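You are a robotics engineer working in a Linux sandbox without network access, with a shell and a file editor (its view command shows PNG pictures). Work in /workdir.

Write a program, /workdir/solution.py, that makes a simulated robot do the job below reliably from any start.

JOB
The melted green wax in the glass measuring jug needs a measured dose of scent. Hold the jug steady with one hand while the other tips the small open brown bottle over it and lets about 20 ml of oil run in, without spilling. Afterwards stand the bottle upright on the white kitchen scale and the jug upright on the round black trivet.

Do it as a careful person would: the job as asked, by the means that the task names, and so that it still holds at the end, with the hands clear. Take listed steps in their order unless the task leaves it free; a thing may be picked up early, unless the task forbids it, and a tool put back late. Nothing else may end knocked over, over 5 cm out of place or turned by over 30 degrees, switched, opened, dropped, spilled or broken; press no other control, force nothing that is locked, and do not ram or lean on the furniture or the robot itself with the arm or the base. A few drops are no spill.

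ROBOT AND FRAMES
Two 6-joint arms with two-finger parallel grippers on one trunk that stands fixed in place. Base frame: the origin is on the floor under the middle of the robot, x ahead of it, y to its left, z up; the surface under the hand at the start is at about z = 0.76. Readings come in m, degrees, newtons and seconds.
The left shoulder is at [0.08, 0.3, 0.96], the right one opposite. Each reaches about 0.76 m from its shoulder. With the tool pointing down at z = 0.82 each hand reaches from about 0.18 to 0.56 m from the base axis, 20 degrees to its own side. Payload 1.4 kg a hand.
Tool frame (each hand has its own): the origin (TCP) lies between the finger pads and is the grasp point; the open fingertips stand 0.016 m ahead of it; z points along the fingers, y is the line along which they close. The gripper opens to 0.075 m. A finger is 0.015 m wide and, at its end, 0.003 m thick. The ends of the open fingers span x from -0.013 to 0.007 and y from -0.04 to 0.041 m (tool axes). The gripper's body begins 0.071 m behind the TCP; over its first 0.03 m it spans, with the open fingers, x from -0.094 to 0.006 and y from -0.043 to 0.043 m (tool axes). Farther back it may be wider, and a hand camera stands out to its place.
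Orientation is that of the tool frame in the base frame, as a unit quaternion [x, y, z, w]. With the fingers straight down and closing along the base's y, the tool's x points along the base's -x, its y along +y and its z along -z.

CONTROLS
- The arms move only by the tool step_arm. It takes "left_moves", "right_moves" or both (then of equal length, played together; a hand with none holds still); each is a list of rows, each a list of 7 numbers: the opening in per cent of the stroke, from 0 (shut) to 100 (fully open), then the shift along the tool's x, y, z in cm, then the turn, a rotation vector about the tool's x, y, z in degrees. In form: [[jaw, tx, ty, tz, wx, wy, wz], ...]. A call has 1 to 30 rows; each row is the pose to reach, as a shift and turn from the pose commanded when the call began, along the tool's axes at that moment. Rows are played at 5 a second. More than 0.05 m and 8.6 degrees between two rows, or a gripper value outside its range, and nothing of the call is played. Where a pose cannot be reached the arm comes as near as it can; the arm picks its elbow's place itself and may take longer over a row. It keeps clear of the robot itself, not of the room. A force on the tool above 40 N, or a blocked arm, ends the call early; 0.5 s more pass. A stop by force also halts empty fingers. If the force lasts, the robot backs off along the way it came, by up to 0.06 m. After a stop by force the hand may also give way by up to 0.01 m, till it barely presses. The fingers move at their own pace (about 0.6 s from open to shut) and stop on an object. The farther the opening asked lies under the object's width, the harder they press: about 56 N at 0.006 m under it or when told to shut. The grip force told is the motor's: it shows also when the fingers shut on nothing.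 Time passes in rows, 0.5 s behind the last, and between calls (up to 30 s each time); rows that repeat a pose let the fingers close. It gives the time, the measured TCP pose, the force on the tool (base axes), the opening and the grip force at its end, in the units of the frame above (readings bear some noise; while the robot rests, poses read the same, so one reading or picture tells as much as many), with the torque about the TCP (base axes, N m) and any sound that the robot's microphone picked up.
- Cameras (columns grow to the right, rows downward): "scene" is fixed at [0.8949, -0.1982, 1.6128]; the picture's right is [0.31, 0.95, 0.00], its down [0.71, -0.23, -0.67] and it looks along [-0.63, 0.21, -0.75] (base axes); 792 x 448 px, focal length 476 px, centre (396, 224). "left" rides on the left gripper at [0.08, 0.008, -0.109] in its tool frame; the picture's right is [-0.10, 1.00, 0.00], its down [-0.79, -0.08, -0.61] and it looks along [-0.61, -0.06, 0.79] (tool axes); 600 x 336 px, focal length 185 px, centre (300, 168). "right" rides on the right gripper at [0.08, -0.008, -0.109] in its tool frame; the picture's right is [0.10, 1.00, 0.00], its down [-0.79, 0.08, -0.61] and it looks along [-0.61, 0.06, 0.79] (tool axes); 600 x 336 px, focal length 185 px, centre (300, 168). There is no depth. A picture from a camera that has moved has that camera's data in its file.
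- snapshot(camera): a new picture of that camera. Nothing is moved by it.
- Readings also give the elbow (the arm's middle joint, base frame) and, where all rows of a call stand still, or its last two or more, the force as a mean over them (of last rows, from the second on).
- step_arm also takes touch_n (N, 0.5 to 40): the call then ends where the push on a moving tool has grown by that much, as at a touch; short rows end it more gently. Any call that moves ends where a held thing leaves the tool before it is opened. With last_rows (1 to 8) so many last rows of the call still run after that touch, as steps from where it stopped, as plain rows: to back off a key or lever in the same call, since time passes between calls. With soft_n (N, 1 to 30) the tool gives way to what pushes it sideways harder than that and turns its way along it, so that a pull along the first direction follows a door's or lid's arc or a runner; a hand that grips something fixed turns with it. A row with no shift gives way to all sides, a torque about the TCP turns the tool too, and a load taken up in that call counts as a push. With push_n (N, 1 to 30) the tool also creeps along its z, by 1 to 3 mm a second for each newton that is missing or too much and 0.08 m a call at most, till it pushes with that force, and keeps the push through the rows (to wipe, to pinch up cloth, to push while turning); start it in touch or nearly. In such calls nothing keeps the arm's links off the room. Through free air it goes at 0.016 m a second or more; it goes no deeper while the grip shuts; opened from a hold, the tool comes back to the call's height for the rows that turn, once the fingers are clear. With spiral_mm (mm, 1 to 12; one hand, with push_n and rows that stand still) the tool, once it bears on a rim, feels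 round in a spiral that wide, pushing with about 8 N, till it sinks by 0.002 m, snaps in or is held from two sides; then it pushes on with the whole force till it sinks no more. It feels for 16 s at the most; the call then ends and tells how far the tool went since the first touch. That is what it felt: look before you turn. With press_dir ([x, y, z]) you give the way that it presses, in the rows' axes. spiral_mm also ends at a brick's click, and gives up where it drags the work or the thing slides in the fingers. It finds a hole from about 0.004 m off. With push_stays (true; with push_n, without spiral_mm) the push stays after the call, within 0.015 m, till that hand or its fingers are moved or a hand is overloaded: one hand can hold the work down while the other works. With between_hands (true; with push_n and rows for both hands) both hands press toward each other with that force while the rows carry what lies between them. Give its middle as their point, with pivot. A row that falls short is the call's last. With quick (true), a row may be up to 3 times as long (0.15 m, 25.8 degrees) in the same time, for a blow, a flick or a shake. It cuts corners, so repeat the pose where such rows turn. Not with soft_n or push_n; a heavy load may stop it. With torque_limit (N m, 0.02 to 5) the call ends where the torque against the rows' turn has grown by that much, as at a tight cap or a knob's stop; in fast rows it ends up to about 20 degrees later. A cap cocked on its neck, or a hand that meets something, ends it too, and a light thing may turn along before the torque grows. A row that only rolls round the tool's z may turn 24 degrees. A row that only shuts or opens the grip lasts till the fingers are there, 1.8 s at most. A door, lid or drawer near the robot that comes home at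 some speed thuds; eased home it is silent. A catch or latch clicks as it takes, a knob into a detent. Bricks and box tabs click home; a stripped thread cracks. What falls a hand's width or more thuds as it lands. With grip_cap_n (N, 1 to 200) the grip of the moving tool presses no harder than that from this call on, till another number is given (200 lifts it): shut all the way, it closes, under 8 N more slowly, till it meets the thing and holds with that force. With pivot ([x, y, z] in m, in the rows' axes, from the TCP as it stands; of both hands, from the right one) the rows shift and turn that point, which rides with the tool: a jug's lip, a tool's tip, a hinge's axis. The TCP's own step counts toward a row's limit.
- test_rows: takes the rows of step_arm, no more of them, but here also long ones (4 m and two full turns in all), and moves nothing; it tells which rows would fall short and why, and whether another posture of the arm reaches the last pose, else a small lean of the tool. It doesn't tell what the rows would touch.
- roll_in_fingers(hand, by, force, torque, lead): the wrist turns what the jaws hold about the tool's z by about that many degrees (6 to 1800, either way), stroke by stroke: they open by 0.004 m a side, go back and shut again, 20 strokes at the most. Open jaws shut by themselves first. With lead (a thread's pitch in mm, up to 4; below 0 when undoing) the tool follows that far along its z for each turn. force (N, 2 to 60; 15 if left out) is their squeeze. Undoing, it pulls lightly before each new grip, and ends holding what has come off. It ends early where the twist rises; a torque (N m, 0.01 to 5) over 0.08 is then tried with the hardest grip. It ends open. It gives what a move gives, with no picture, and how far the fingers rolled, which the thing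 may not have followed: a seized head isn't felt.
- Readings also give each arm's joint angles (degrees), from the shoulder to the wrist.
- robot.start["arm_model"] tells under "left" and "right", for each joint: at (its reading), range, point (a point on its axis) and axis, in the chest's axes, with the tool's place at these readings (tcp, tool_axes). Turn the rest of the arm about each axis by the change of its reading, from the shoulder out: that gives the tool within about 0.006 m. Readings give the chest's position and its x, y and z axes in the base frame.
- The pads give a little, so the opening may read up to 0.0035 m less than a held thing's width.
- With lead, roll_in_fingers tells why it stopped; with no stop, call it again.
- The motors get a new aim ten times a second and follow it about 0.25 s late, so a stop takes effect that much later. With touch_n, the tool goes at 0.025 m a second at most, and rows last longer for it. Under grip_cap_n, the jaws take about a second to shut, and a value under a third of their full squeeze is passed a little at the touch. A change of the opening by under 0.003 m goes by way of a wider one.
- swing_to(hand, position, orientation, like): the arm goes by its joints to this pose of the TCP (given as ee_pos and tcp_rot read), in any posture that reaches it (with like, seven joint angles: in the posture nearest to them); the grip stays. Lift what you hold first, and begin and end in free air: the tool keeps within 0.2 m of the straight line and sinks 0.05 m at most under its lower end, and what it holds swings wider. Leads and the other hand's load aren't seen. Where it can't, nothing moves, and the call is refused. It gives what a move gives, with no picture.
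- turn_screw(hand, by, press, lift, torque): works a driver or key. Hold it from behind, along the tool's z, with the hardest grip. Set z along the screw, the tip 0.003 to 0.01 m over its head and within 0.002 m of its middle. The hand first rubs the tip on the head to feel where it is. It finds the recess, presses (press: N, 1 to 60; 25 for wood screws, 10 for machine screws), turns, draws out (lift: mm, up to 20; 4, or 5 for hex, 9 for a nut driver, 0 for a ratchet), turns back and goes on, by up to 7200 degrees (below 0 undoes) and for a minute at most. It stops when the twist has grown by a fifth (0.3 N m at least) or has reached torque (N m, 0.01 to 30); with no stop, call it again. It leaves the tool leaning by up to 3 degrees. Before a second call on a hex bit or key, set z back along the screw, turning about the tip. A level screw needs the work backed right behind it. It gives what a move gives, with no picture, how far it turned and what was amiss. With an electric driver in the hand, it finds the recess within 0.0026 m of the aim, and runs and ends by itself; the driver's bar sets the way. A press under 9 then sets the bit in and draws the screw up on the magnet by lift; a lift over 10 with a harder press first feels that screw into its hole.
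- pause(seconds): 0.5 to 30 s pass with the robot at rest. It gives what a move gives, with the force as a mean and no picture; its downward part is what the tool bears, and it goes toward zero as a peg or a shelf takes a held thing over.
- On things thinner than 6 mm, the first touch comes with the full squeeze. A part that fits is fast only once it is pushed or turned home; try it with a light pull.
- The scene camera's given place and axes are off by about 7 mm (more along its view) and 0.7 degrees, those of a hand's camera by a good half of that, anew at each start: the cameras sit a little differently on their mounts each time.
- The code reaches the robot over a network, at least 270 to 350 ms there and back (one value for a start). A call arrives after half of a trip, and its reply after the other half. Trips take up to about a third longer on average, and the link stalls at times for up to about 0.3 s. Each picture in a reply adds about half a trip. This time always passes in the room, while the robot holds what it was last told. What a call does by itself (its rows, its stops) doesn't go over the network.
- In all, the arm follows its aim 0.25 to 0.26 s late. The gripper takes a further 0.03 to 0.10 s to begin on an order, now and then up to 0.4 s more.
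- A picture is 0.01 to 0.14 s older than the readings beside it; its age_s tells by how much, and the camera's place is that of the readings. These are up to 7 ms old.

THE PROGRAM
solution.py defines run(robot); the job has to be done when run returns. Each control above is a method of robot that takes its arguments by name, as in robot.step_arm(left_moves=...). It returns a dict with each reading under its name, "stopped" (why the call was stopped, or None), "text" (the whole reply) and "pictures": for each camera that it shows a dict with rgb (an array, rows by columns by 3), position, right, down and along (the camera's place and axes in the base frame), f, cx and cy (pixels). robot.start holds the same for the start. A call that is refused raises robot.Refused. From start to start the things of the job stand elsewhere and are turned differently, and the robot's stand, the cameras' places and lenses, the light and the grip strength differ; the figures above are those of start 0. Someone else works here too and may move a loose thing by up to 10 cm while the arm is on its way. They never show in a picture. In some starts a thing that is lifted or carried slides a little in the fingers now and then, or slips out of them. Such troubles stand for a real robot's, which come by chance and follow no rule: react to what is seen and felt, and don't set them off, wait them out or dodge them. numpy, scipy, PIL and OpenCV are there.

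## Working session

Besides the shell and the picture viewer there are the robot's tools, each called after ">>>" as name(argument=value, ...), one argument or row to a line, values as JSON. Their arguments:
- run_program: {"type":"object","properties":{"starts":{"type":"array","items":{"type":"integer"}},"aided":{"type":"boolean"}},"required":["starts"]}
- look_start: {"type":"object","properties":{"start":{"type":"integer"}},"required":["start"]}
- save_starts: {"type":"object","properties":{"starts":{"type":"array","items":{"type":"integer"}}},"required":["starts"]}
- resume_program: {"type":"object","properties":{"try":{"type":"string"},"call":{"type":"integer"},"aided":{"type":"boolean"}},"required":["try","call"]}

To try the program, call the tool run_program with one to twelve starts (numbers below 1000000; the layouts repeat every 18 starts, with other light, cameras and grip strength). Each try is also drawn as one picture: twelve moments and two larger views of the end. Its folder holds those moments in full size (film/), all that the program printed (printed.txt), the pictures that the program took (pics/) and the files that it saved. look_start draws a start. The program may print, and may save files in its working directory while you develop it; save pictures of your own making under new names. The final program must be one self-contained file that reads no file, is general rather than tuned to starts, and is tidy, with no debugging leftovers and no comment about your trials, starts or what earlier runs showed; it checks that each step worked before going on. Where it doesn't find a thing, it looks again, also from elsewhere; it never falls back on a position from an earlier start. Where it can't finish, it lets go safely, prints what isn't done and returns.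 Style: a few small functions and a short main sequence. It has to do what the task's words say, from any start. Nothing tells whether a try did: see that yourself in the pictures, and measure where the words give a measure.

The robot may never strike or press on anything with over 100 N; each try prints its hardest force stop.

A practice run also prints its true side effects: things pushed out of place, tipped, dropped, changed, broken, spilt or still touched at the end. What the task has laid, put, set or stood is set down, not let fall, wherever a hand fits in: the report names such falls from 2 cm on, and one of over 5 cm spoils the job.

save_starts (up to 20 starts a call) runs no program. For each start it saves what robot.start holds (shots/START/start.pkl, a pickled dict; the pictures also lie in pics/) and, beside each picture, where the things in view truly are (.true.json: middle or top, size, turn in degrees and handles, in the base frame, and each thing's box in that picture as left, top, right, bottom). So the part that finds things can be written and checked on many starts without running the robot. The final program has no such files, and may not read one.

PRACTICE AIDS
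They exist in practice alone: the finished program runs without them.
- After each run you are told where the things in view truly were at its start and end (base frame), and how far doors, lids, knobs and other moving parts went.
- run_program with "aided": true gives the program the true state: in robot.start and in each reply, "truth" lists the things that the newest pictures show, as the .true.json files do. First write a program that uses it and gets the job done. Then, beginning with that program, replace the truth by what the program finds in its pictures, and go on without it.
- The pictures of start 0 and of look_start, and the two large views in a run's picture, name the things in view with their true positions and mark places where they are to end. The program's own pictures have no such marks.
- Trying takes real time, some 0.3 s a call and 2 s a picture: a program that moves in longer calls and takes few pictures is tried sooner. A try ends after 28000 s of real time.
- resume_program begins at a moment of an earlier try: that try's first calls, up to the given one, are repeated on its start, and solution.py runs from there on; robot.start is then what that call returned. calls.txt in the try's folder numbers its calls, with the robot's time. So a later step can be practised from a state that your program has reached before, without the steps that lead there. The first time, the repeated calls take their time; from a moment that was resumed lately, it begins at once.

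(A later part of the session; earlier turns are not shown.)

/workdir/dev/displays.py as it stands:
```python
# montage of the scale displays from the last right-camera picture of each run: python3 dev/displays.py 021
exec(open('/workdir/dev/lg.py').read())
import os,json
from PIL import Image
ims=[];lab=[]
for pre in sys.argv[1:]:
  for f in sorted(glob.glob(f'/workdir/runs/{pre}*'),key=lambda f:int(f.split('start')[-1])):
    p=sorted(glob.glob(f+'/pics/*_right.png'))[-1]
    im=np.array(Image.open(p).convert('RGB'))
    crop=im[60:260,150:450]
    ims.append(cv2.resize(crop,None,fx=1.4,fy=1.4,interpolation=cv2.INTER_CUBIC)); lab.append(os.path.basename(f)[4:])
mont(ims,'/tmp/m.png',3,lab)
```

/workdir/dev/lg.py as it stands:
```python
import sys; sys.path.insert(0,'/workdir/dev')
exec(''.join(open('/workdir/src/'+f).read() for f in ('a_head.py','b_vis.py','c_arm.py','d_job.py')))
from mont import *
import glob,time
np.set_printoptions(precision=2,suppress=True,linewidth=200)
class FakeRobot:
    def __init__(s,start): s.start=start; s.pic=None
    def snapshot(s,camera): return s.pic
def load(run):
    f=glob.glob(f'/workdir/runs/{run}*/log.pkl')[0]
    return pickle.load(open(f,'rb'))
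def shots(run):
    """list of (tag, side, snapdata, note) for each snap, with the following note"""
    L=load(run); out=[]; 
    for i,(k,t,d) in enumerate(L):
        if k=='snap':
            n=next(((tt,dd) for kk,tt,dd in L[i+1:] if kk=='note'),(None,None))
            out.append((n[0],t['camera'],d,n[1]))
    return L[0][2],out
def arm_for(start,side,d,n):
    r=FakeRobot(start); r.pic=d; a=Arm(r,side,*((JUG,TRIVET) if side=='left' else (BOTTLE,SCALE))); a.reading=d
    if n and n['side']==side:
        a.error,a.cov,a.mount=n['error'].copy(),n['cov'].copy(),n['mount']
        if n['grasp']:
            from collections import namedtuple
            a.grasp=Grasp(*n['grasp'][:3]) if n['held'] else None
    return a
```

>>> run_program(
  starts=[1080,1081,1082,1083,1084,1085,1086,1087,1088,1089,1090,1091],
)

```text
start 1080: the program ran to its end; ended at 477 s after 374 calls; force stops 0; side effects: none; picture: runs/036_start1080/film.png
truly, at the start (base frame, m): glass measuring jug middle [0.379, 0.232, 0.809], turned -166.0 degrees; fragrance oil bottle middle [0.463, 0.037, 0.816], turned 53.0 degrees; kitchen scale pan top [0.448, -0.25, 0.778], turned -90.0 degrees; trivet top [0.325, -0.012, 0.778], turned 97.0 degrees; kitchen scale tare button middle [0.344, -0.305, 0.779], slid to -0.0 (shut 0.0, open 0.002); kitchen scale middle [0.43, -0.25, 0.769], turned -90.0 degrees; lid middle [0.38, -0.4, 0.768], turned -90.0 degrees; spoon rest middle [0.625, -0.42, 0.774], turned -6.0 degrees; candle lighter middle [0.295, -0.62, 0.774], turned -90.0 degrees; craft stick middle [0.62, 0.485, 0.761], turned -92.0 degrees; craft stick middle [0.632, 0.474, 0.761], turned -91.0 degrees; trivet middle [0.325, -0.012, 0.769], turned 97.0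 degrees; lighter button middle [0.295, -0.593, 0.79], slid to -0.0 (shut 0.0, open 0.004); craft stick middle [0.662, 0.469, 0.761], turned -88.0 degrees; craft stick middle [0.647, 0.491, 0.761], turned -90.0 degrees; sponge middle [0.375, -0.63, 0.776]
truly, at the end (base frame, m): glass measuring jug middle [0.338, 0.006, 0.827], turned -112.0 degrees; fragrance oil bottle middle [0.447, -0.251, 0.834], turned 21.0 degrees; kitchen scale pan top [0.448, -0.25, 0.778], turned -90.0 degrees; trivet top [0.325, -0.012, 0.778], turned 97.0 degrees; kitchen scale tare button middle [0.344, -0.305, 0.779], slid to -0.0 (shut 0.0, open 0.002); kitchen scale middle [0.43, -0.25, 0.769], turned -90.0 degrees; trivet middle [0.325, -0.012, 0.769], turned 97.0 degrees; lid middle [0.38, -0.4, 0.768], turned -90.0 degrees; candle lighter middle [0.295, -0.62, 0.774], turned -90.0 degrees; lighter button middle [0.295, -0.593, 0.79], slid to -0.0 (shut 0.0, open 0.004); spoon rest middle [0.625, -0.42, 0.774], turned -6.0 degrees; candle wick middle [0.618, -0.016, 0.828]; sponge middle [0.375, -0.63, 0.776]; wicked paper cup middle [0.646, -0.008, 0.804], turned -50.0 degrees; wicked paper cup middle [0.717, -0.099, 0.804], turned -65.0 degrees
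truly, parts that move: kitchen scale tare button slides from 0 (shut) to 2 (open) mm: -0 at the start, -0 to -0 on the way, -0 at the end; lighter button slides from 0 (shut) to 4 (open) mm: -0 at the start, -0 to -0 on the way, -0 at the end
Trouble: the jug slipped in the fingers
Trouble: the jug slipped in the fingers

start 1081: the program ran to its end; ended at 351 s after 279 calls; force stops 0; side effects: none; picture: runs/036_start1081/film.png
truly, at the start (base frame, m): glass measuring jug middle [0.413, 0.156, 0.809], turned -84.0 degrees; fragrance oil bottle middle [0.462, -0.169, 0.816], turned 118.0 degrees; kitchen scale pan top [0.548, -0.3, 0.778], turned -90.0 degrees; trivet top [0.445, -0.03, 0.778], turned -90.0 degrees; kitchen scale tare button middle [0.444, -0.355, 0.779], slid to -0.0 (shut 0.0, open 0.002); kitchen scale middle [0.53, -0.3, 0.769], turned -90.0 degrees; lid middle [0.48, -0.45, 0.768], turned -90.0 degrees; trivet middle [0.445, -0.03, 0.769], turned -90.0 degrees; candle lighter middle [0.395, -0.67, 0.774], turned -90.0 degrees; lighter button middle [0.395, -0.643, 0.79], slid to -0.0 (shut 0.0, open 0.004); spoon middle [0.47, 0.62, 0.769], turned 5.0 degrees; craft stick middle [0.72, 0.435, 0.761], turned -92.0 degrees; craft stick middle [0.732, 0.424, 0.761], turned -91.0 degrees; craft stick middle [0.747, 0.441, 0.761], turned -90.0 degrees; candle wick middle [0.718, -0.066, 0.828]; spoon rest middle [0.725, -0.47, 0.774], turned -6.0 degrees
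truly, at the end (base frame, m): glass measuring jug middle [0.457, -0.009, 0.827], turned -104.0 degrees; fragrance oil bottle middle [0.546, -0.307, 0.834], turned 101.0 degrees; kitchen scale pan top [0.548, -0.3, 0.778], turned -90.0 degrees; trivet top [0.445, -0.03, 0.778], turned -90.0 degrees; kitchen scale tare button middle [0.444, -0.355, 0.779], slid to -0.0 (shut 0.0, open 0.002); kitchen scale middle [0.53, -0.3, 0.769], turned -90.0 degrees; trivet middle [0.445, -0.03, 0.769], turned -90.0 degrees; lid middle [0.48, -0.45, 0.768], turned -90.0 degrees; candle wick middle [0.718, -0.066, 0.828]; candle lighter middle [0.395, -0.67, 0.774], turned -90.0 degrees; lighter button middle [0.395, -0.643, 0.79], slid to -0.0 (shut 0.0, open 0.004); wicked paper cup middle [0.746, -0.058, 0.804], turned -50.0 degrees; spoon rest middle [0.725, -0.47, 0.774], turned -6.0 degrees; sponge middle [0.475, -0.68, 0.776]; wicked paper cup middle [0.787, 0.034, 0.804], turned -10.0 degrees; wicked paper cup middle [0.817, -0.149, 0.804], turned -65.0 degrees
truly, parts that move: kitchen scale tare button slides from 0 (shut) to 2 (open) mm: -0 at the start, -0 to -0 on the way, -0 at the end; lighter button slides from 0 (shut) to 4 (open) mm: -0 at the start, -0 to -0 on the way, -0 at the end

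start 1082: the program ran to its end; ended at 359 s after 291 calls; force stops 0; side effects: none; picture: runs/036_start1082/film.png
truly, at the start (base frame, m): glass measuring jug middle [0.431, 0.219, 0.809], turned -54.0 degrees; fragrance oil bottle middle [0.538, -0.176, 0.816], turned -159.0 degrees; kitchen scale pan top [0.498, -0.3, 0.778], turned -90.0 degrees; trivet top [0.454, -0.027, 0.778], turned -132.0 degrees; kitchen scale tare button middle [0.394, -0.355, 0.779], slid to -0.0 (shut 0.0, open 0.002); kitchen scale middle [0.48, -0.3, 0.769], turned -90.0 degrees; lid middle [0.43, -0.45, 0.768], turned -90.0 degrees; trivet middle [0.454, -0.027, 0.769], turned -132.0 degrees; craft stick middle [0.67, 0.435, 0.761], turned -92.0 degrees; craft stick middle [0.682, 0.424, 0.761], turned -91.0 degrees; spoon middle [0.42, 0.62, 0.769], turned 5.0 degrees; candle lighter middle [0.345, -0.67, 0.774], turned -90.0 degrees; craft stick middle [0.697, 0.441, 0.761], turned -90.0 degrees; craft stick middle [0.712, 0.419, 0.761], turned -88.0 degrees; lighter button middle [0.345, -0.643, 0.79], slid to -0.0 (shut 0.0, open 0.004); spoon rest middle [0.675, -0.47, 0.774], turned -6.0 degrees
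truly, at the end (base frame, m): glass measuring jug middle [0.469, -0.007, 0.827], turned -103.0 degrees; fragrance oil bottle middle [0.482, -0.305, 0.834], turned -172.0 degrees; kitchen scale pan top [0.498, -0.3, 0.778], turned -90.0 degrees; trivet top [0.454, -0.027, 0.778], turned -132.0 degrees; kitchen scale tare button middle [0.394, -0.355, 0.779], slid to -0.0 (shut 0.0, open 0.002); trivet middle [0.454, -0.027, 0.769], turned -132.0 degrees; kitchen scale middle [0.48, -0.3, 0.769], turned -90.0 degrees; lid middle [0.43, -0.45, 0.768], turned -90.0 degrees; candle wick middle [0.668, -0.066, 0.828]; candle lighter middle [0.345, -0.67, 0.774], turned -90.0 degrees; wicked paper cup middle [0.696, -0.058, 0.804], turned -50.0 degrees; lighter button middle [0.345, -0.643, 0.79], slid to -0.0 (shut 0.0, open 0.004); wicked paper cup middle [0.737, 0.034, 0.804], turned -10.0 degrees; spoon rest middle [0.675, -0.47, 0.774], turned -6.0 degrees; sponge middle [0.425, -0.68, 0.776]; polka dot tray middle [0.753, -0.029, 0.78], turned -112.0 degrees
truly, parts that move: kitchen scale tare button slides from 0 (shut) to 2 (open) mm: -0 at the start, -0 to -0 on the way, -0 at the end; lighter button slides from 0 (shut) to 4 (open) mm: -0 at the start, -0 to -0 on the way, -0 at the end

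start 1083: the program ran to its end; ended at 388 s after 284 calls; force stops 0; side effects: none; picture: runs/036_start1083/film.png
truly, at the start (base frame, m): glass measuring jug middle [0.521, 0.201, 0.809], turned 112.0 degrees; fragrance oil bottle middle [0.5, -0.168, 0.816], turned -151.0 degrees; kitchen scale pan top [0.548, -0.3, 0.778], turned -90.0 degrees; trivet top [0.459, -0.015, 0.778], turned -99.0 degrees; kitchen scale tare button middle [0.444, -0.355, 0.779], slid to -0.0 (shut 0.0, open 0.002); kitchen scale middle [0.53, -0.3, 0.769], turned -90.0 degrees; lid middle [0.48, -0.45, 0.768], turned -90.0 degrees; trivet middle [0.459, -0.015, 0.769], turned -99.0 degrees; candle lighter middle [0.395, -0.67, 0.774], turned -90.0 degrees; spoon middle [0.47, 0.62, 0.769], turned 5.0 degrees; lighter button middle [0.395, -0.643, 0.79], slid to -0.0 (shut 0.0, open 0.004); craft stick middle [0.72, 0.435, 0.761], turned -92.0 degrees; craft stick middle [0.732, 0.424, 0.761], turned -91.0 degrees; craft stick middle [0.747, 0.441, 0.761], turned -90.0 degrees; candle wick middle [0.718, -0.066, 0.828]; spoon rest middle [0.725, -0.47, 0.774], turned -6.0 degrees
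truly, at the end (base frame, m): glass measuring jug middle [0.471, 0.008, 0.827], turned -103.0 degrees; fragrance oil bottle middle [0.546, -0.303, 0.834], turned -167.0 degrees; kitchen scale pan top [0.548, -0.3, 0.778], turned -90.0 degrees; trivet top [0.459, -0.015, 0.778], turned -99.0 degrees; kitchen scale tare button middle [0.444, -0.355, 0.779], slid to -0.0 (shut 0.0, open 0.002); trivet middle [0.459, -0.015, 0.769], turned -99.0 degrees; kitchen scale middle [0.53, -0.3, 0.769], turned -90.0 degrees; lid middle [0.48, -0.45, 0.768], turned -90.0 degrees; candle lighter middle [0.395, -0.67, 0.774], turned -90.0 degrees; lighter button middle [0.395, -0.643, 0.79], slid to -0.0 (shut 0.0, open 0.004); candle wick middle [0.718, -0.066, 0.828]; spoon rest middle [0.725, -0.47, 0.774], turned -6.0 degrees; wicked paper cup middle [0.746, -0.058, 0.804], turned -50.0 degrees; sponge middle [0.475, -0.68, 0.776]; wicked paper cup middle [0.787, 0.034, 0.804], turned -10.0 degrees; wicked paper cup middle [0.817, -0.149, 0.804], turned -65.0 degrees
truly, parts that move: kitchen scale tare button slides from 0 (shut) to 2 (open) mm: -0 at the start, -0 to -0 on the way, -0 at the end; lighter button slides from 0 (shut) to 4 (open) mm: -0 at the start, -0 to -0 on the way, -0 at the end

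start 1084: the program ran to its end; ended at 364 s after 289 calls; force stops 0; side effects: none; picture: runs/036_start1084/film.png
truly, at the start (base frame, m): glass measuring jug middle [0.469, 0.221, 0.809], turned -104.0 degrees; fragrance oil bottle middle [0.539, -0.09, 0.816], turned -85.0 degrees; kitchen scale pan top [0.498, -0.3, 0.778], turned -90.0 degrees; trivet top [0.395, -0.03, 0.778], turned -90.0 degrees; kitchen scale tare button middle [0.394, -0.355, 0.779], slid to -0.0 (shut 0.0, open 0.002); kitchen scale middle [0.48, -0.3, 0.769], turned -90.0 degrees; lid middle [0.43, -0.45, 0.768], turned -90.0 degrees; trivet middle [0.395, -0.03, 0.769], turned -90.0 degrees; craft stick middle [0.67, 0.435, 0.761], turned -92.0 degrees; craft stick middle [0.682, 0.424, 0.761], turned -91.0 degrees; candle lighter middle [0.345, -0.67, 0.774], turned -90.0 degrees; spoon middle [0.42, 0.62, 0.769], turned 5.0 degrees; craft stick middle [0.697, 0.441, 0.761], turned -90.0 degrees; spoon rest middle [0.675, -0.47, 0.774], turned -6.0 degrees; lighter button middle [0.345, -0.643, 0.79], slid to -0.0 (shut 0.0, open 0.004); candle wick middle [0.668, -0.066, 0.828]
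truly, at the end (base frame, m): glass measuring jug middle [0.402, -0.01, 0.827], turned -108.0 degrees; fragrance oil bottle middle [0.503, -0.297, 0.834], turned -108.0 degrees; kitchen scale pan top [0.498, -0.3, 0.778], turned -90.0 degrees; trivet top [0.395, -0.03, 0.778], turned -90.0 degrees; kitchen scale tare button middle [0.394, -0.355, 0.779], slid to -0.0 (shut 0.0, open 0.002); kitchen scale middle [0.48, -0.3, 0.769], turned -90.0 degrees; trivet middle [0.395, -0.03, 0.769], turned -90.0 degrees; lid middle [0.43, -0.45, 0.768], turned -90.0 degrees; candle wick middle [0.668, -0.066, 0.828]; candle lighter middle [0.345, -0.67, 0.774], turned -90.0 degrees; lighter button middle [0.345, -0.643, 0.79], slid to -0.0 (shut 0.0, open 0.004); spoon rest middle [0.675, -0.47, 0.774], turned -6.0 degrees; wicked paper cup middle [0.696, -0.058, 0.804], turned -50.0 degrees; sponge middle [0.425, -0.68, 0.776]; wicked paper cup middle [0.737, 0.034, 0.804], turned -10.0 degrees; wicked paper cup middle [0.767, -0.149, 0.804], turned -65.0 degrees
truly, parts that move: kitchen scale tare button slides from 0 (shut) to 2 (open) mm: -0 at the start, -0 to -0 on the way, -0 at the end; lighter button slides from 0 (shut) to 4 (open) mm: -0 at the start, -0 to -0 on the way, -0 at the end

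start 1085: the program ran to its end; ended at 404 s after 340 calls; force stops 0; side effects: none; picture: runs/036_start1085/film.png
truly, at the start (base frame, m): glass measuring jug middle [0.451, 0.332, 0.809], turned -87.0 degrees; fragrance oil bottle middle [0.472, 0.03, 0.816], turned -163.0 degrees; kitchen scale pan top [0.448, -0.25, 0.778], turned -90.0 degrees; trivet top [0.335, -0.059, 0.778], turned 87.0 degrees; kitchen scale tare button middle [0.344, -0.305, 0.779], slid to -0.0 (shut 0.0, open 0.002); kitchen scale middle [0.43, -0.25, 0.769], turned -90.0 degrees; lid middle [0.38, -0.4, 0.768], turned -90.0 degrees; trivet middle [0.335, -0.059, 0.769], turned 87.0 degrees; spoon rest middle [0.625, -0.42, 0.774], turned -6.0 degrees; craft stick middle [0.662, 0.469, 0.761], turned -88.0 degrees; craft stick middle [0.647, 0.491, 0.761], turned -90.0 degrees; sponge middle [0.375, -0.63, 0.776]; candle wick middle [0.618, -0.016, 0.828]; wicked paper cup middle [0.687, 0.084, 0.804], turned -10.0 degrees; craft stick middle [0.687, 0.497, 0.761], turned -81.0 degrees; silicone spatula middle [0.64, -0.575, 0.764], turned -90.0 degrees
truly, at the end (base frame, m): glass measuring jug middle [0.346, -0.047, 0.827], turned -116.0 degrees; fragrance oil bottle middle [0.442, -0.255, 0.834], turned 168.0 degrees; kitchen scale pan top [0.448, -0.25, 0.778], turned -90.0 degrees; kitchen scale tare button middle [0.344, -0.305, 0.779], slid to -0.0 (shut 0.0, open 0.002); kitchen scale middle [0.43, -0.25, 0.769], turned -90.0 degrees; trivet middle [0.335, -0.059, 0.769], turned 87.0 degrees; lid middle [0.38, -0.4, 0.768], turned -90.0 degrees; candle wick middle [0.618, -0.016, 0.828]; candle lighter middle [0.295, -0.62, 0.774],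 turned -90.0 degrees; spoon rest middle [0.625, -0.42, 0.774], turned -6.0 degrees; wicked paper cup middle [0.646, -0.008, 0.804], turned -50.0 degrees; sponge middle [0.375, -0.63, 0.776]; candle wick middle [0.698, 0.056, 0.836]; wicked paper cup middle [0.687, 0.084, 0.804], turned -10.0 degrees; wicked paper cup middle [0.717, -0.099, 0.804], turned -65.0 degrees
truly, parts that move: kitchen scale tare button slides from 0 (shut) to 2 (open) mm: -0 at the start, -0 to -0 on the way, -0 at the end

start 1086: the program ran to its end; ended at 376 s after 306 calls; force stops 0; side effects: none; picture: runs/036_start1086/film.png
truly, at the start (base frame, m): glass measuring jug middle [0.532, 0.2, 0.809], turned 91.0 degrees; fragrance oil bottle middle [0.47, -0.158, 0.816], turned -105.0 degrees; kitchen scale pan top [0.548, -0.3, 0.778], turned -90.0 degrees; trivet top [0.463, -0.02, 0.778], turned -85.0 degrees; kitchen scale tare button middle [0.444, -0.355, 0.779], slid to -0.0 (shut 0.0, open 0.002); kitchen scale middle [0.53, -0.3, 0.769], turned -90.0 degrees; lid middle [0.48, -0.45, 0.768], turned -90.0 degrees; trivet middle [0.463, -0.02, 0.769], turned -85.0 degrees; candle lighter middle [0.395, -0.67, 0.774], turned -90.0 degrees; spoon middle [0.47, 0.62, 0.769], turned 5.0 degrees; lighter button middle [0.395, -0.643, 0.79], slid to -0.0 (shut 0.0, open 0.004); craft stick middle [0.72, 0.435, 0.761], turned -92.0 degrees; craft stick middle [0.732, 0.424, 0.761], turned -91.0 degrees; craft stick middle [0.747, 0.441, 0.761], turned -90.0 degrees; candle wick middle [0.718, -0.066, 0.828]; spoon rest middle [0.725, -0.47, 0.774], turned -6.0 degrees
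truly, at the end (base frame, m): glass measuring jug middle [0.469, -0.003, 0.827], turned -102.0 degrees; fragrance oil bottle middle [0.539, -0.306, 0.834], turned -134.0 degrees; kitchen scale pan top [0.548, -0.3, 0.778], turned -90.0 degrees; trivet top [0.463, -0.02, 0.778], turned -85.0 degrees; kitchen scale tare button middle [0.444, -0.355, 0.779], slid to -0.0 (shut 0.0, open 0.002); kitchen scale middle [0.53, -0.3, 0.769], turned -90.0 degrees; trivet middle [0.463, -0.02, 0.769], turned -85.0 degrees; lid middle [0.48, -0.45, 0.768], turned -90.0 degrees; candle lighter middle [0.395, -0.67, 0.774], turned -90.0 degrees; lighter button middle [0.395, -0.643, 0.79], slid to -0.0 (shut 0.0, open 0.004); candle wick middle [0.718, -0.066, 0.828]; spoon rest middle [0.725, -0.47, 0.774], turned -6.0 degrees; wicked paper cup middle [0.746, -0.058, 0.804], turned -50.0 degrees; sponge middle [0.475, -0.68, 0.776]; wicked paper cup middle [0.787, 0.034, 0.804], turned -10.0 degrees; wicked paper cup middle [0.817, -0.149, 0.804], turned -65.0 degrees
truly, parts that move: kitchen scale tare button slides from 0 (shut) to 2 (open) mm: -0 at the start, -0 to -0 on the way, -0 at the end; lighter button slides from 0 (shut) to 4 (open) mm: -0 at the start, -0 to -0 on the way, -0 at the end

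start 1087: the program ran to its end; ended at 346 s after 278 calls; force stops 0; side effects: none; picture: runs/036_start1087/film.png
truly, at the start (base frame, m): glass measuring jug middle [0.467, 0.265, 0.809], turned -64.0 degrees; fragrance oil bottle middle [0.452, -0.173, 0.816], turned -77.0 degrees; kitchen scale pan top [0.498, -0.3, 0.778], turned -90.0 degrees; trivet top [0.427, 0.007, 0.778], turned 155.0 degrees; kitchen scale tare button middle [0.394, -0.355, 0.779], slid to -0.0 (shut 0.0, open 0.002); kitchen scale middle [0.48, -0.3, 0.769], turned -90.0 degrees; lid middle [0.43, -0.45, 0.768], turned -90.0 degrees; trivet middle [0.427, 0.007, 0.769], turned 155.0 degrees; craft stick middle [0.67, 0.435, 0.761], turned -92.0 degrees; craft stick middle [0.682, 0.424, 0.761], turned -91.0 degrees; candle lighter middle [0.345, -0.67, 0.774], turned -90.0 degrees; spoon middle [0.42, 0.62, 0.769], turned 5.0 degrees; craft stick middle [0.697, 0.441, 0.761], turned -90.0 degrees; spoon rest middle [0.675, -0.47, 0.774], turned -6.0 degrees; craft stick middle [0.712, 0.419, 0.761], turned -88.0 degrees; candle wick middle [0.668, -0.066, 0.828]
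truly, at the end (base frame, m): glass measuring jug middle [0.439, 0.029, 0.827], turned -103.0 degrees; fragrance oil bottle middle [0.501, -0.293, 0.834], turned -96.0 degrees; kitchen scale pan top [0.498, -0.3, 0.778], turned -90.0 degrees; trivet top [0.427, 0.007, 0.778], turned 155.0 degrees; kitchen scale tare button middle [0.394, -0.355, 0.779], slid to -0.0 (shut 0.0, open 0.002); kitchen scale middle [0.48, -0.3, 0.769], turned -90.0 degrees; trivet middle [0.427, 0.007, 0.769], turned 155.0 degrees; lid middle [0.43, -0.45, 0.768], turned -90.0 degrees; candle lighter middle [0.345, -0.67, 0.774], turned -90.0 degrees; candle wick middle [0.668, -0.066, 0.828]; lighter button middle [0.345, -0.643, 0.79], slid to -0.0 (shut 0.0, open 0.004); spoon rest middle [0.675, -0.47, 0.774], turned -6.0 degrees; wicked paper cup middle [0.696, -0.058, 0.804], turned -50.0 degrees; sponge middle [0.425, -0.68, 0.776]; wicked paper cup middle [0.737, 0.034, 0.804], turned -10.0 degrees; wicked paper cup middle [0.767, -0.149, 0.804], turned -65.0 degrees
truly, parts that move: kitchen scale tare button slides from 0 (shut) to 2 (open) mm: -0 at the start, -0 to -0 on the way, -0 at the end; lighter button slides from 0 (shut) to 4 (open) mm: -0 at the start, -0 to -0 on the way, -0 at the end

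start 1088: the program ran to its end; ended at 389 s after 297 calls; force stops 0; side effects: none; picture: runs/036_start1088/film.png
truly, at the start (base frame, m): glass measuring jug middle [0.506, 0.228, 0.809], turned 5.0 degrees; fragrance oil bottle middle [0.565, -0.051, 0.816], turned -102.0 degrees; kitchen scale pan top [0.548, -0.25, 0.778], turned -90.0 degrees; trivet top [0.426, -0.002, 0.778], turned -14.0 degrees; kitchen scale tare button middle [0.444, -0.305, 0.779], slid to -0.0 (shut 0.0, open 0.002); lid middle [0.48, -0.4, 0.768], turned -90.0 degrees; kitchen scale middle [0.53, -0.25, 0.769], turned -90.0 degrees; candle lighter middle [0.395, -0.62, 0.774], turned -90.0 degrees; lighter button middle [0.395, -0.593, 0.79], slid to -0.0 (shut 0.0, open 0.004); trivet middle [0.426, -0.002, 0.769], turned -14.0 degrees; sponge middle [0.475, -0.63, 0.776]; spoon rest middle [0.725, -0.42, 0.774], turned -6.0 degrees; craft stick middle [0.72, 0.485, 0.761], turned -92.0 degrees; craft stick middle [0.732, 0.474, 0.761], turned -91.0 degrees; spoon middle [0.47, 0.67, 0.769], turned 5.0 degrees; craft stick middle [0.747, 0.491, 0.761], turned -90.0 degrees
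truly, at the end (base frame, m): glass measuring jug middle [0.431, 0.014, 0.827], turned -103.0 degrees; fragrance oil bottle middle [0.542, -0.253, 0.834], turned -123.0 degrees; kitchen scale pan top [0.548, -0.25, 0.778], turned -90.0 degrees; kitchen scale tare button middle [0.444, -0.305, 0.779], slid to -0.0 (shut 0.0, open 0.002); kitchen scale middle [0.53, -0.25, 0.769], turned -90.0 degrees; trivet middle [0.426, -0.002, 0.769], turned -14.0 degrees; lid middle [0.48, -0.4, 0.768], turned -90.0 degrees; candle lighter middle [0.395, -0.62, 0.774], turned -90.0 degrees; lighter button middle [0.395, -0.593, 0.79], slid to -0.0 (shut 0.0, open 0.004); spoon rest middle [0.725, -0.42, 0.774], turned -6.0 degrees; candle wick middle [0.718, -0.016, 0.828]; sponge middle [0.475, -0.63, 0.776]; wicked paper cup middle [0.746, -0.008, 0.804], turned -50.0 degrees; wicked paper cup middle [0.817, -0.099, 0.804], turned -65.0 degrees
truly, parts that move: kitchen scale tare button slides from 0 (shut) to 2 (open) mm: -0 at the start, -0 to -0 on the way, -0 at the end; lighter button slides from 0 (shut) to 4 (open) mm: -0 at the start, -0 to -0 on the way, -0 at the end

start 1089: the program ran to its end; ended at 375 s after 294 calls; force stops 0; side effects: none; picture: runs/036_start1089/film.png
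truly, at the start (base frame, m): glass measuring jug middle [0.473, 0.207, 0.809], turned -54.0 degrees; fragrance oil bottle middle [0.528, 0.076, 0.816], turned 5.0 degrees; kitchen scale pan top [0.498, -0.2, 0.778], turned -90.0 degrees; trivet top [0.384, 0.005, 0.778], turned 94.0 degrees; kitchen scale tare button middle [0.394, -0.255, 0.779], slid to -0.0 (shut 0.0, open 0.002); lid middle [0.43, -0.35, 0.768], turned -90.0 degrees; kitchen scale middle [0.48, -0.2, 0.769], turned -90.0 degrees; candle lighter middle [0.345, -0.57, 0.774], turned -90.0 degrees; lighter button middle [0.345, -0.543, 0.79], slid to -0.0 (shut 0.0, open 0.004); sponge middle [0.425, -0.58, 0.776]; trivet middle [0.384, 0.005, 0.769], turned 94.0 degrees; spoon rest middle [0.675, -0.37, 0.774], turned -6.0 degrees; silicone spatula middle [0.69, -0.525, 0.764], turned -90.0 degrees; craft stick middle [0.67, 0.535, 0.761], turned -92.0 degrees; candle wick middle [0.668, 0.034, 0.828]; craft stick middle [0.682, 0.524, 0.761], turned -91.0 degrees
truly, at the end (base frame, m): glass measuring jug middle [0.391, 0.022, 0.827], turned -110.0 degrees; fragrance oil bottle middle [0.487, -0.205, 0.834], turned -28.0 degrees; kitchen scale pan top [0.498, -0.2, 0.778], turned -90.0 degrees; kitchen scale tare button middle [0.394, -0.255, 0.779], slid to -0.0 (shut 0.0, open 0.002); trivet middle [0.384, 0.005, 0.769], turned 94.0 degrees; kitchen scale middle [0.48, -0.2, 0.769], turned -90.0 degrees; lid middle [0.43, -0.35, 0.768], turned -90.0 degrees; candle lighter middle [0.345, -0.57, 0.774], turned -90.0 degrees; lighter button middle [0.345, -0.543, 0.79], slid to -0.0 (shut 0.0, open 0.004); spoon rest middle [0.675, -0.37, 0.774], turned -6.0 degrees; candle wick middle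 [0.668, 0.034, 0.828]; sponge middle [0.425, -0.58, 0.776]; wicked paper cup middle [0.696, 0.042, 0.804], turned -50.0 degrees
truly, parts that move: kitchen scale tare button slides from 0 (shut) to 2 (open) mm: -0 at the start, -0 to -0 on the way, -0 at the end; lighter button slides from 0 (shut) to 4 (open) mm: -0 at the start, -0 to -0 on the way, -0 at the end

start 1090: the program ran to its end; ended at 422 s after 324 calls; force stops 0; side effects: none; picture: runs/036_start1090/film.png
truly, at the start (base frame, m): glass measuring jug middle [0.411, 0.253, 0.809], turned -142.0 degrees; fragrance oil bottle middle [0.468, 0.027, 0.816], turned 125.0 degrees; kitchen scale pan top [0.448, -0.25, 0.778], turned -90.0 degrees; trivet top [0.345, 0.02, 0.778], turned -90.0 degrees; kitchen scale tare button middle [0.344, -0.305, 0.779], slid to -0.0 (shut 0.0, open 0.002); kitchen scale middle [0.43, -0.25, 0.769], turned -90.0 degrees; lid middle [0.38, -0.4, 0.768], turned -90.0 degrees; spoon rest middle [0.625, -0.42, 0.774], turned -6.0 degrees; trivet middle [0.345, 0.02, 0.769], turned -90.0 degrees; candle lighter middle [0.295, -0.62, 0.774], turned -90.0 degrees; craft stick middle [0.62, 0.485, 0.761], turned -92.0 degrees; craft stick middle [0.632, 0.474, 0.761], turned -91.0 degrees; lighter button middle [0.295, -0.593, 0.79], slid to -0.0 (shut 0.0, open 0.004); craft stick middle [0.662, 0.469, 0.761], turned -88.0 degrees; craft stick middle [0.647, 0.491, 0.761], turned -90.0 degrees; sponge middle [0.375, -0.63, 0.776]
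truly, at the end (base frame, m): glass measuring jug middle [0.355, 0.032, 0.827], turned -108.0 degrees; fragrance oil bottle middle [0.437, -0.252, 0.834], turned 92.0 degrees; kitchen scale pan top [0.448, -0.25, 0.778], turned -90.0 degrees; trivet top [0.345, 0.02, 0.778], turned -90.0 degrees; kitchen scale tare button middle [0.344, -0.305, 0.779], slid to -0.0 (shut 0.0, open 0.002); kitchen scale middle [0.43, -0.25, 0.769], turned -90.0 degrees; trivet middle [0.345, 0.02, 0.769], turned -90.0 degrees; lid middle [0.38, -0.4, 0.768], turned -90.0 degrees; candle lighter middle [0.295, -0.62, 0.774], turned -90.0 degrees; lighter button middle [0.295, -0.593, 0.79], slid to -0.0 (shut 0.0, open 0.004); candle wick middle [0.618, -0.016, 0.828]; spoon rest middle [0.625, -0.42, 0.774], turned -6.0 degrees; sponge middle [0.375, -0.63, 0.776]; wicked paper cup middle [0.646, -0.008, 0.804], turned -50.0 degrees; wicked paper cup middle [0.717, -0.099, 0.804], turned -65.0 degrees; wicked paper cup middle [0.687, 0.084, 0.804], turned -10.0 degrees
truly, parts that move: kitchen scale tare button slides from 0 (shut) to 2 (open) mm: -0 at the start, -0 to -0 on the way, -0 at the end; lighter button slides from 0 (shut) to 4 (open) mm: -0 at the start, -0 to -0 on the way, -0 at the end
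Trouble: the bottle slipped in the fingers

start 1091: the program ran to its end; ended at 421 s after 328 calls; force stops 0; side effects: none; picture: runs/036_start1091/film.png
truly, at the start (base frame, m): glass measuring jug middle [0.453, 0.213, 0.809], turned -81.0 degrees; fragrance oil bottle middle [0.424, -0.11, 0.816], turned -116.0 degrees; kitchen scale pan top [0.498, -0.25, 0.778], turned -90.0 degrees; trivet top [0.461, 0.021, 0.778], turned -6.0 degrees; kitchen scale tare button middle [0.394, -0.305, 0.779], slid to -0.0 (shut 0.0, open 0.002); kitchen scale middle [0.48, -0.25, 0.769], turned -90.0 degrees; lid middle [0.43, -0.4, 0.768], turned -90.0 degrees; candle lighter middle [0.345, -0.62, 0.774], turned -90.0 degrees; trivet middle [0.461, 0.021, 0.769], turned -6.0 degrees; lighter button middle [0.345, -0.593, 0.79], slid to -0.0 (shut 0.0, open 0.004); spoon rest middle [0.675, -0.42, 0.774], turned -6.0 degrees; sponge middle [0.425, -0.63, 0.776]; craft stick middle [0.67, 0.485, 0.761], turned -92.0 degrees; craft stick middle [0.682, 0.474, 0.761], turned -91.0 degrees; craft stick middle [0.697, 0.491, 0.761], turned -90.0 degrees; craft stick middle [0.712, 0.469, 0.761], turned -88.0 degrees
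truly, at the end (base frame, m): glass measuring jug middle [0.469, 0.035, 0.827], turned -98.0 degrees; fragrance oil bottle middle [0.494, -0.249, 0.834], turned -130.0 degrees; kitchen scale pan top [0.498, -0.25, 0.778], turned -90.0 degrees; trivet top [0.461, 0.021, 0.778], turned -6.0 degrees; kitchen scale tare button middle [0.394, -0.305, 0.779], slid to -0.0 (shut 0.0, open 0.002); kitchen scale middle [0.48, -0.25, 0.769], turned -90.0 degrees; trivet middle [0.461, 0.021, 0.769], turned -6.0 degrees; lid middle [0.43, -0.4, 0.768], turned -90.0 degrees; candle wick middle [0.668, -0.016, 0.828]; wicked paper cup middle [0.696, -0.008, 0.804], turned -50.0 degrees; candle lighter middle [0.345, -0.62, 0.774], turned -90.0 degrees; lighter button middle [0.345, -0.593, 0.79], slid to -0.0 (shut 0.0, open 0.004); wicked paper cup middle [0.737, 0.084, 0.804], turned -10.0 degrees; spoon rest middle [0.675, -0.42, 0.774], turned -6.0 degrees; sponge middle [0.425, -0.63, 0.776]; polka dot tray middle [0.753, 0.021, 0.78], turned -112.0 degrees
truly, parts that move: kitchen scale tare button slides from 0 (shut) to 2 (open) mm: -0 at the start, -0 to -0 on the way, -0 at the end; lighter button slides from 0 (shut) to 4 (open) mm: -0 at the start, -0 to -0 on the way, -0 at the end
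Trouble: the jug slipped in the fingers
Trouble: the jug slipped in the fingers
```

```bash
cd /workdir && python3 dev/displays.py 036; for s in 1080 1090 1091; do echo == $s; ls runs/036_start$s/pics | grep png | sed 's/.png//; s/_left/l/; s/_right/r/; s/_scene/s/' | tr '\n' ' ' | fold -w 200; echo; done
```

```text
== 1080
000l 000r 000s 003r 004r 009r 011r 014r 016r 018s 021r 022s 025r 026s 029r 030s 033r 034s 037r 038s 041r 042s 045r 046s 049r 050s 053r 054s 057r 058s 061r 062s 065r 066s 069r 070s 073r 074s 077l 078l 
081l 084l 087l 090l 092l 108l 110l 112l 115s 118l 119s 122l 123s 126l 127s 130l 131s 134l 135s 138l 139s 142l 143s 146l 147s 150l 151s 153s 156s 159l 162l 164l 168l 170l 172l 174s 177l 178s 181l 182s 
185l 186s 189l 190s 193l 194s 196s 199s 202l 204l 207l 210l 212l 214l 217s 220l 221s 224l 225s 228l 229s 232l 233s 236l 237s 240l 241s 244l 245s 248l 249s 252l 253s 256l 257s 259r 263r 266r 268r 270r 
273r 275l 278l 281l 285l 288l 291l 294l 297l 300l 304l 307l 310l 313l 316l 319l 323l 326l 329l 332l 335l 338l 341l 346s 349r 350s 353r 354s 357r 358s 361r 362s 365r 366s 369r 370s 381r 382s 383l 384s 
394l 
== 1090
000l 000r 000s 003r 004r 009r 011r 014r 016r 019s 022r 023s 026r 027s 030r 031s 034r 035s 046r 050r 053r 055r 058r 060s 063r 064s 067r 068s 071r 072s 075r 076s 079r 080s 083r 084s 087r 088s 091r 092s 
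095r 096s 099r 100s 103r 104s 107l 108l 111l 113l 117l 119l 121l 135l 137l 139l 142s 145l 146s 149l 150s 153l 154s 157l 158s 161l 162s 165l 166s 169l 170s 173l 174s 177l 178s 181l 182s 185l 186s 189l 
190s 193l 194s 196r 200r 203r 205r 207r 210r 212l 216l 219l 222l 225l 228l 232l 235l 238l 241l 244l 248l 251l 254l 257l 260l 263l 267l 270l 273l 276l 279l 282l 286l 290s 293r 294s 297r 298s 301r 302s 
305r 306s 309r 310s 313r 314s 317r 318s 329r 330s 331l 332s 346l 
== 1091
000l 000r 000s 003r 004r 009r 011r 014r 016r 018s 021r 022s 025r 026s 029r 030s 033r 034s 037r 038s 041r 042s 045r 046s 049l 050l 053l 056l 060l 062l 065l 067s 070l 071s 074l 075s 078s 081s 085l 087l 
090l 094l 096l 098l 101s 104l 105s 108l 109s 112l 113s 116l 117s 120l 121s 123s 126s 130l 132l 134l 138l 140l 142l 144s 147l 148s 151l 152s 155l 156s 159l 160s 163l 164s 167l 168s 171l 172s 175l 176s 
179l 180s 183l 184s 187l 188s 191l 192s 194r 199r 202r 204r 206r 210r 212l 215l 218l 221l 225l 228l 231l 234l 237l 240l 244l 247l 250l 253l 256l 260l 263l 266l 269l 272l 276l 279l 282l 285l 290s 293r 
294s 297r 298s 301r 302s 305r 306s 309r 310s 313r 314s 317r 318s 330r 331s 332l 333s 346l 349l 
```

View /tmp/m.png

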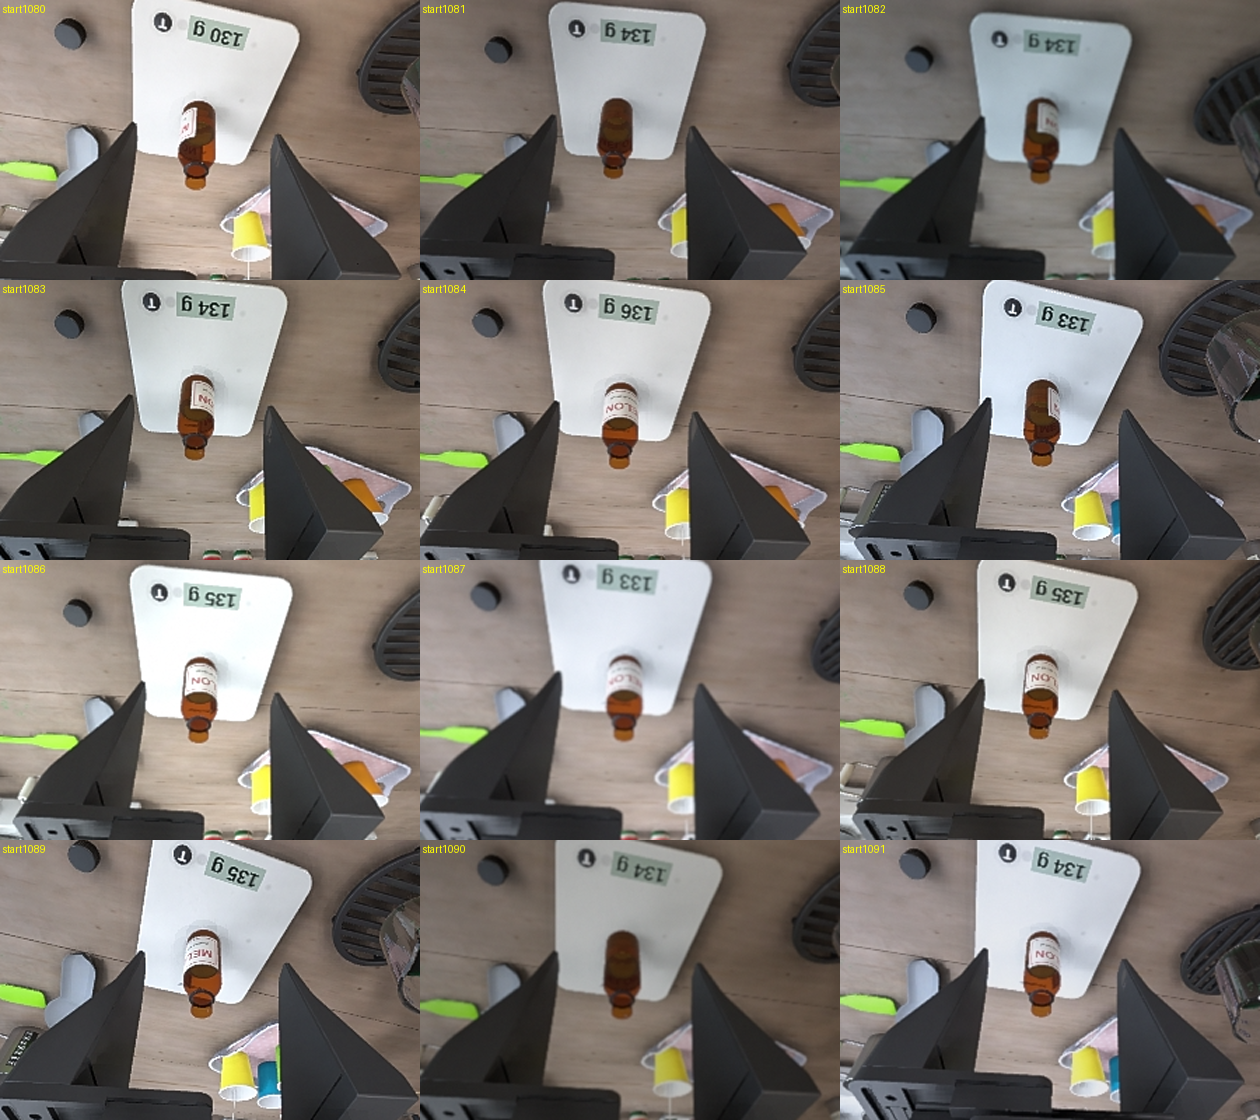

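```bash
cd /workdir; cmp solution.py dev/solution_v6.py && echo same
```

```text
same
```

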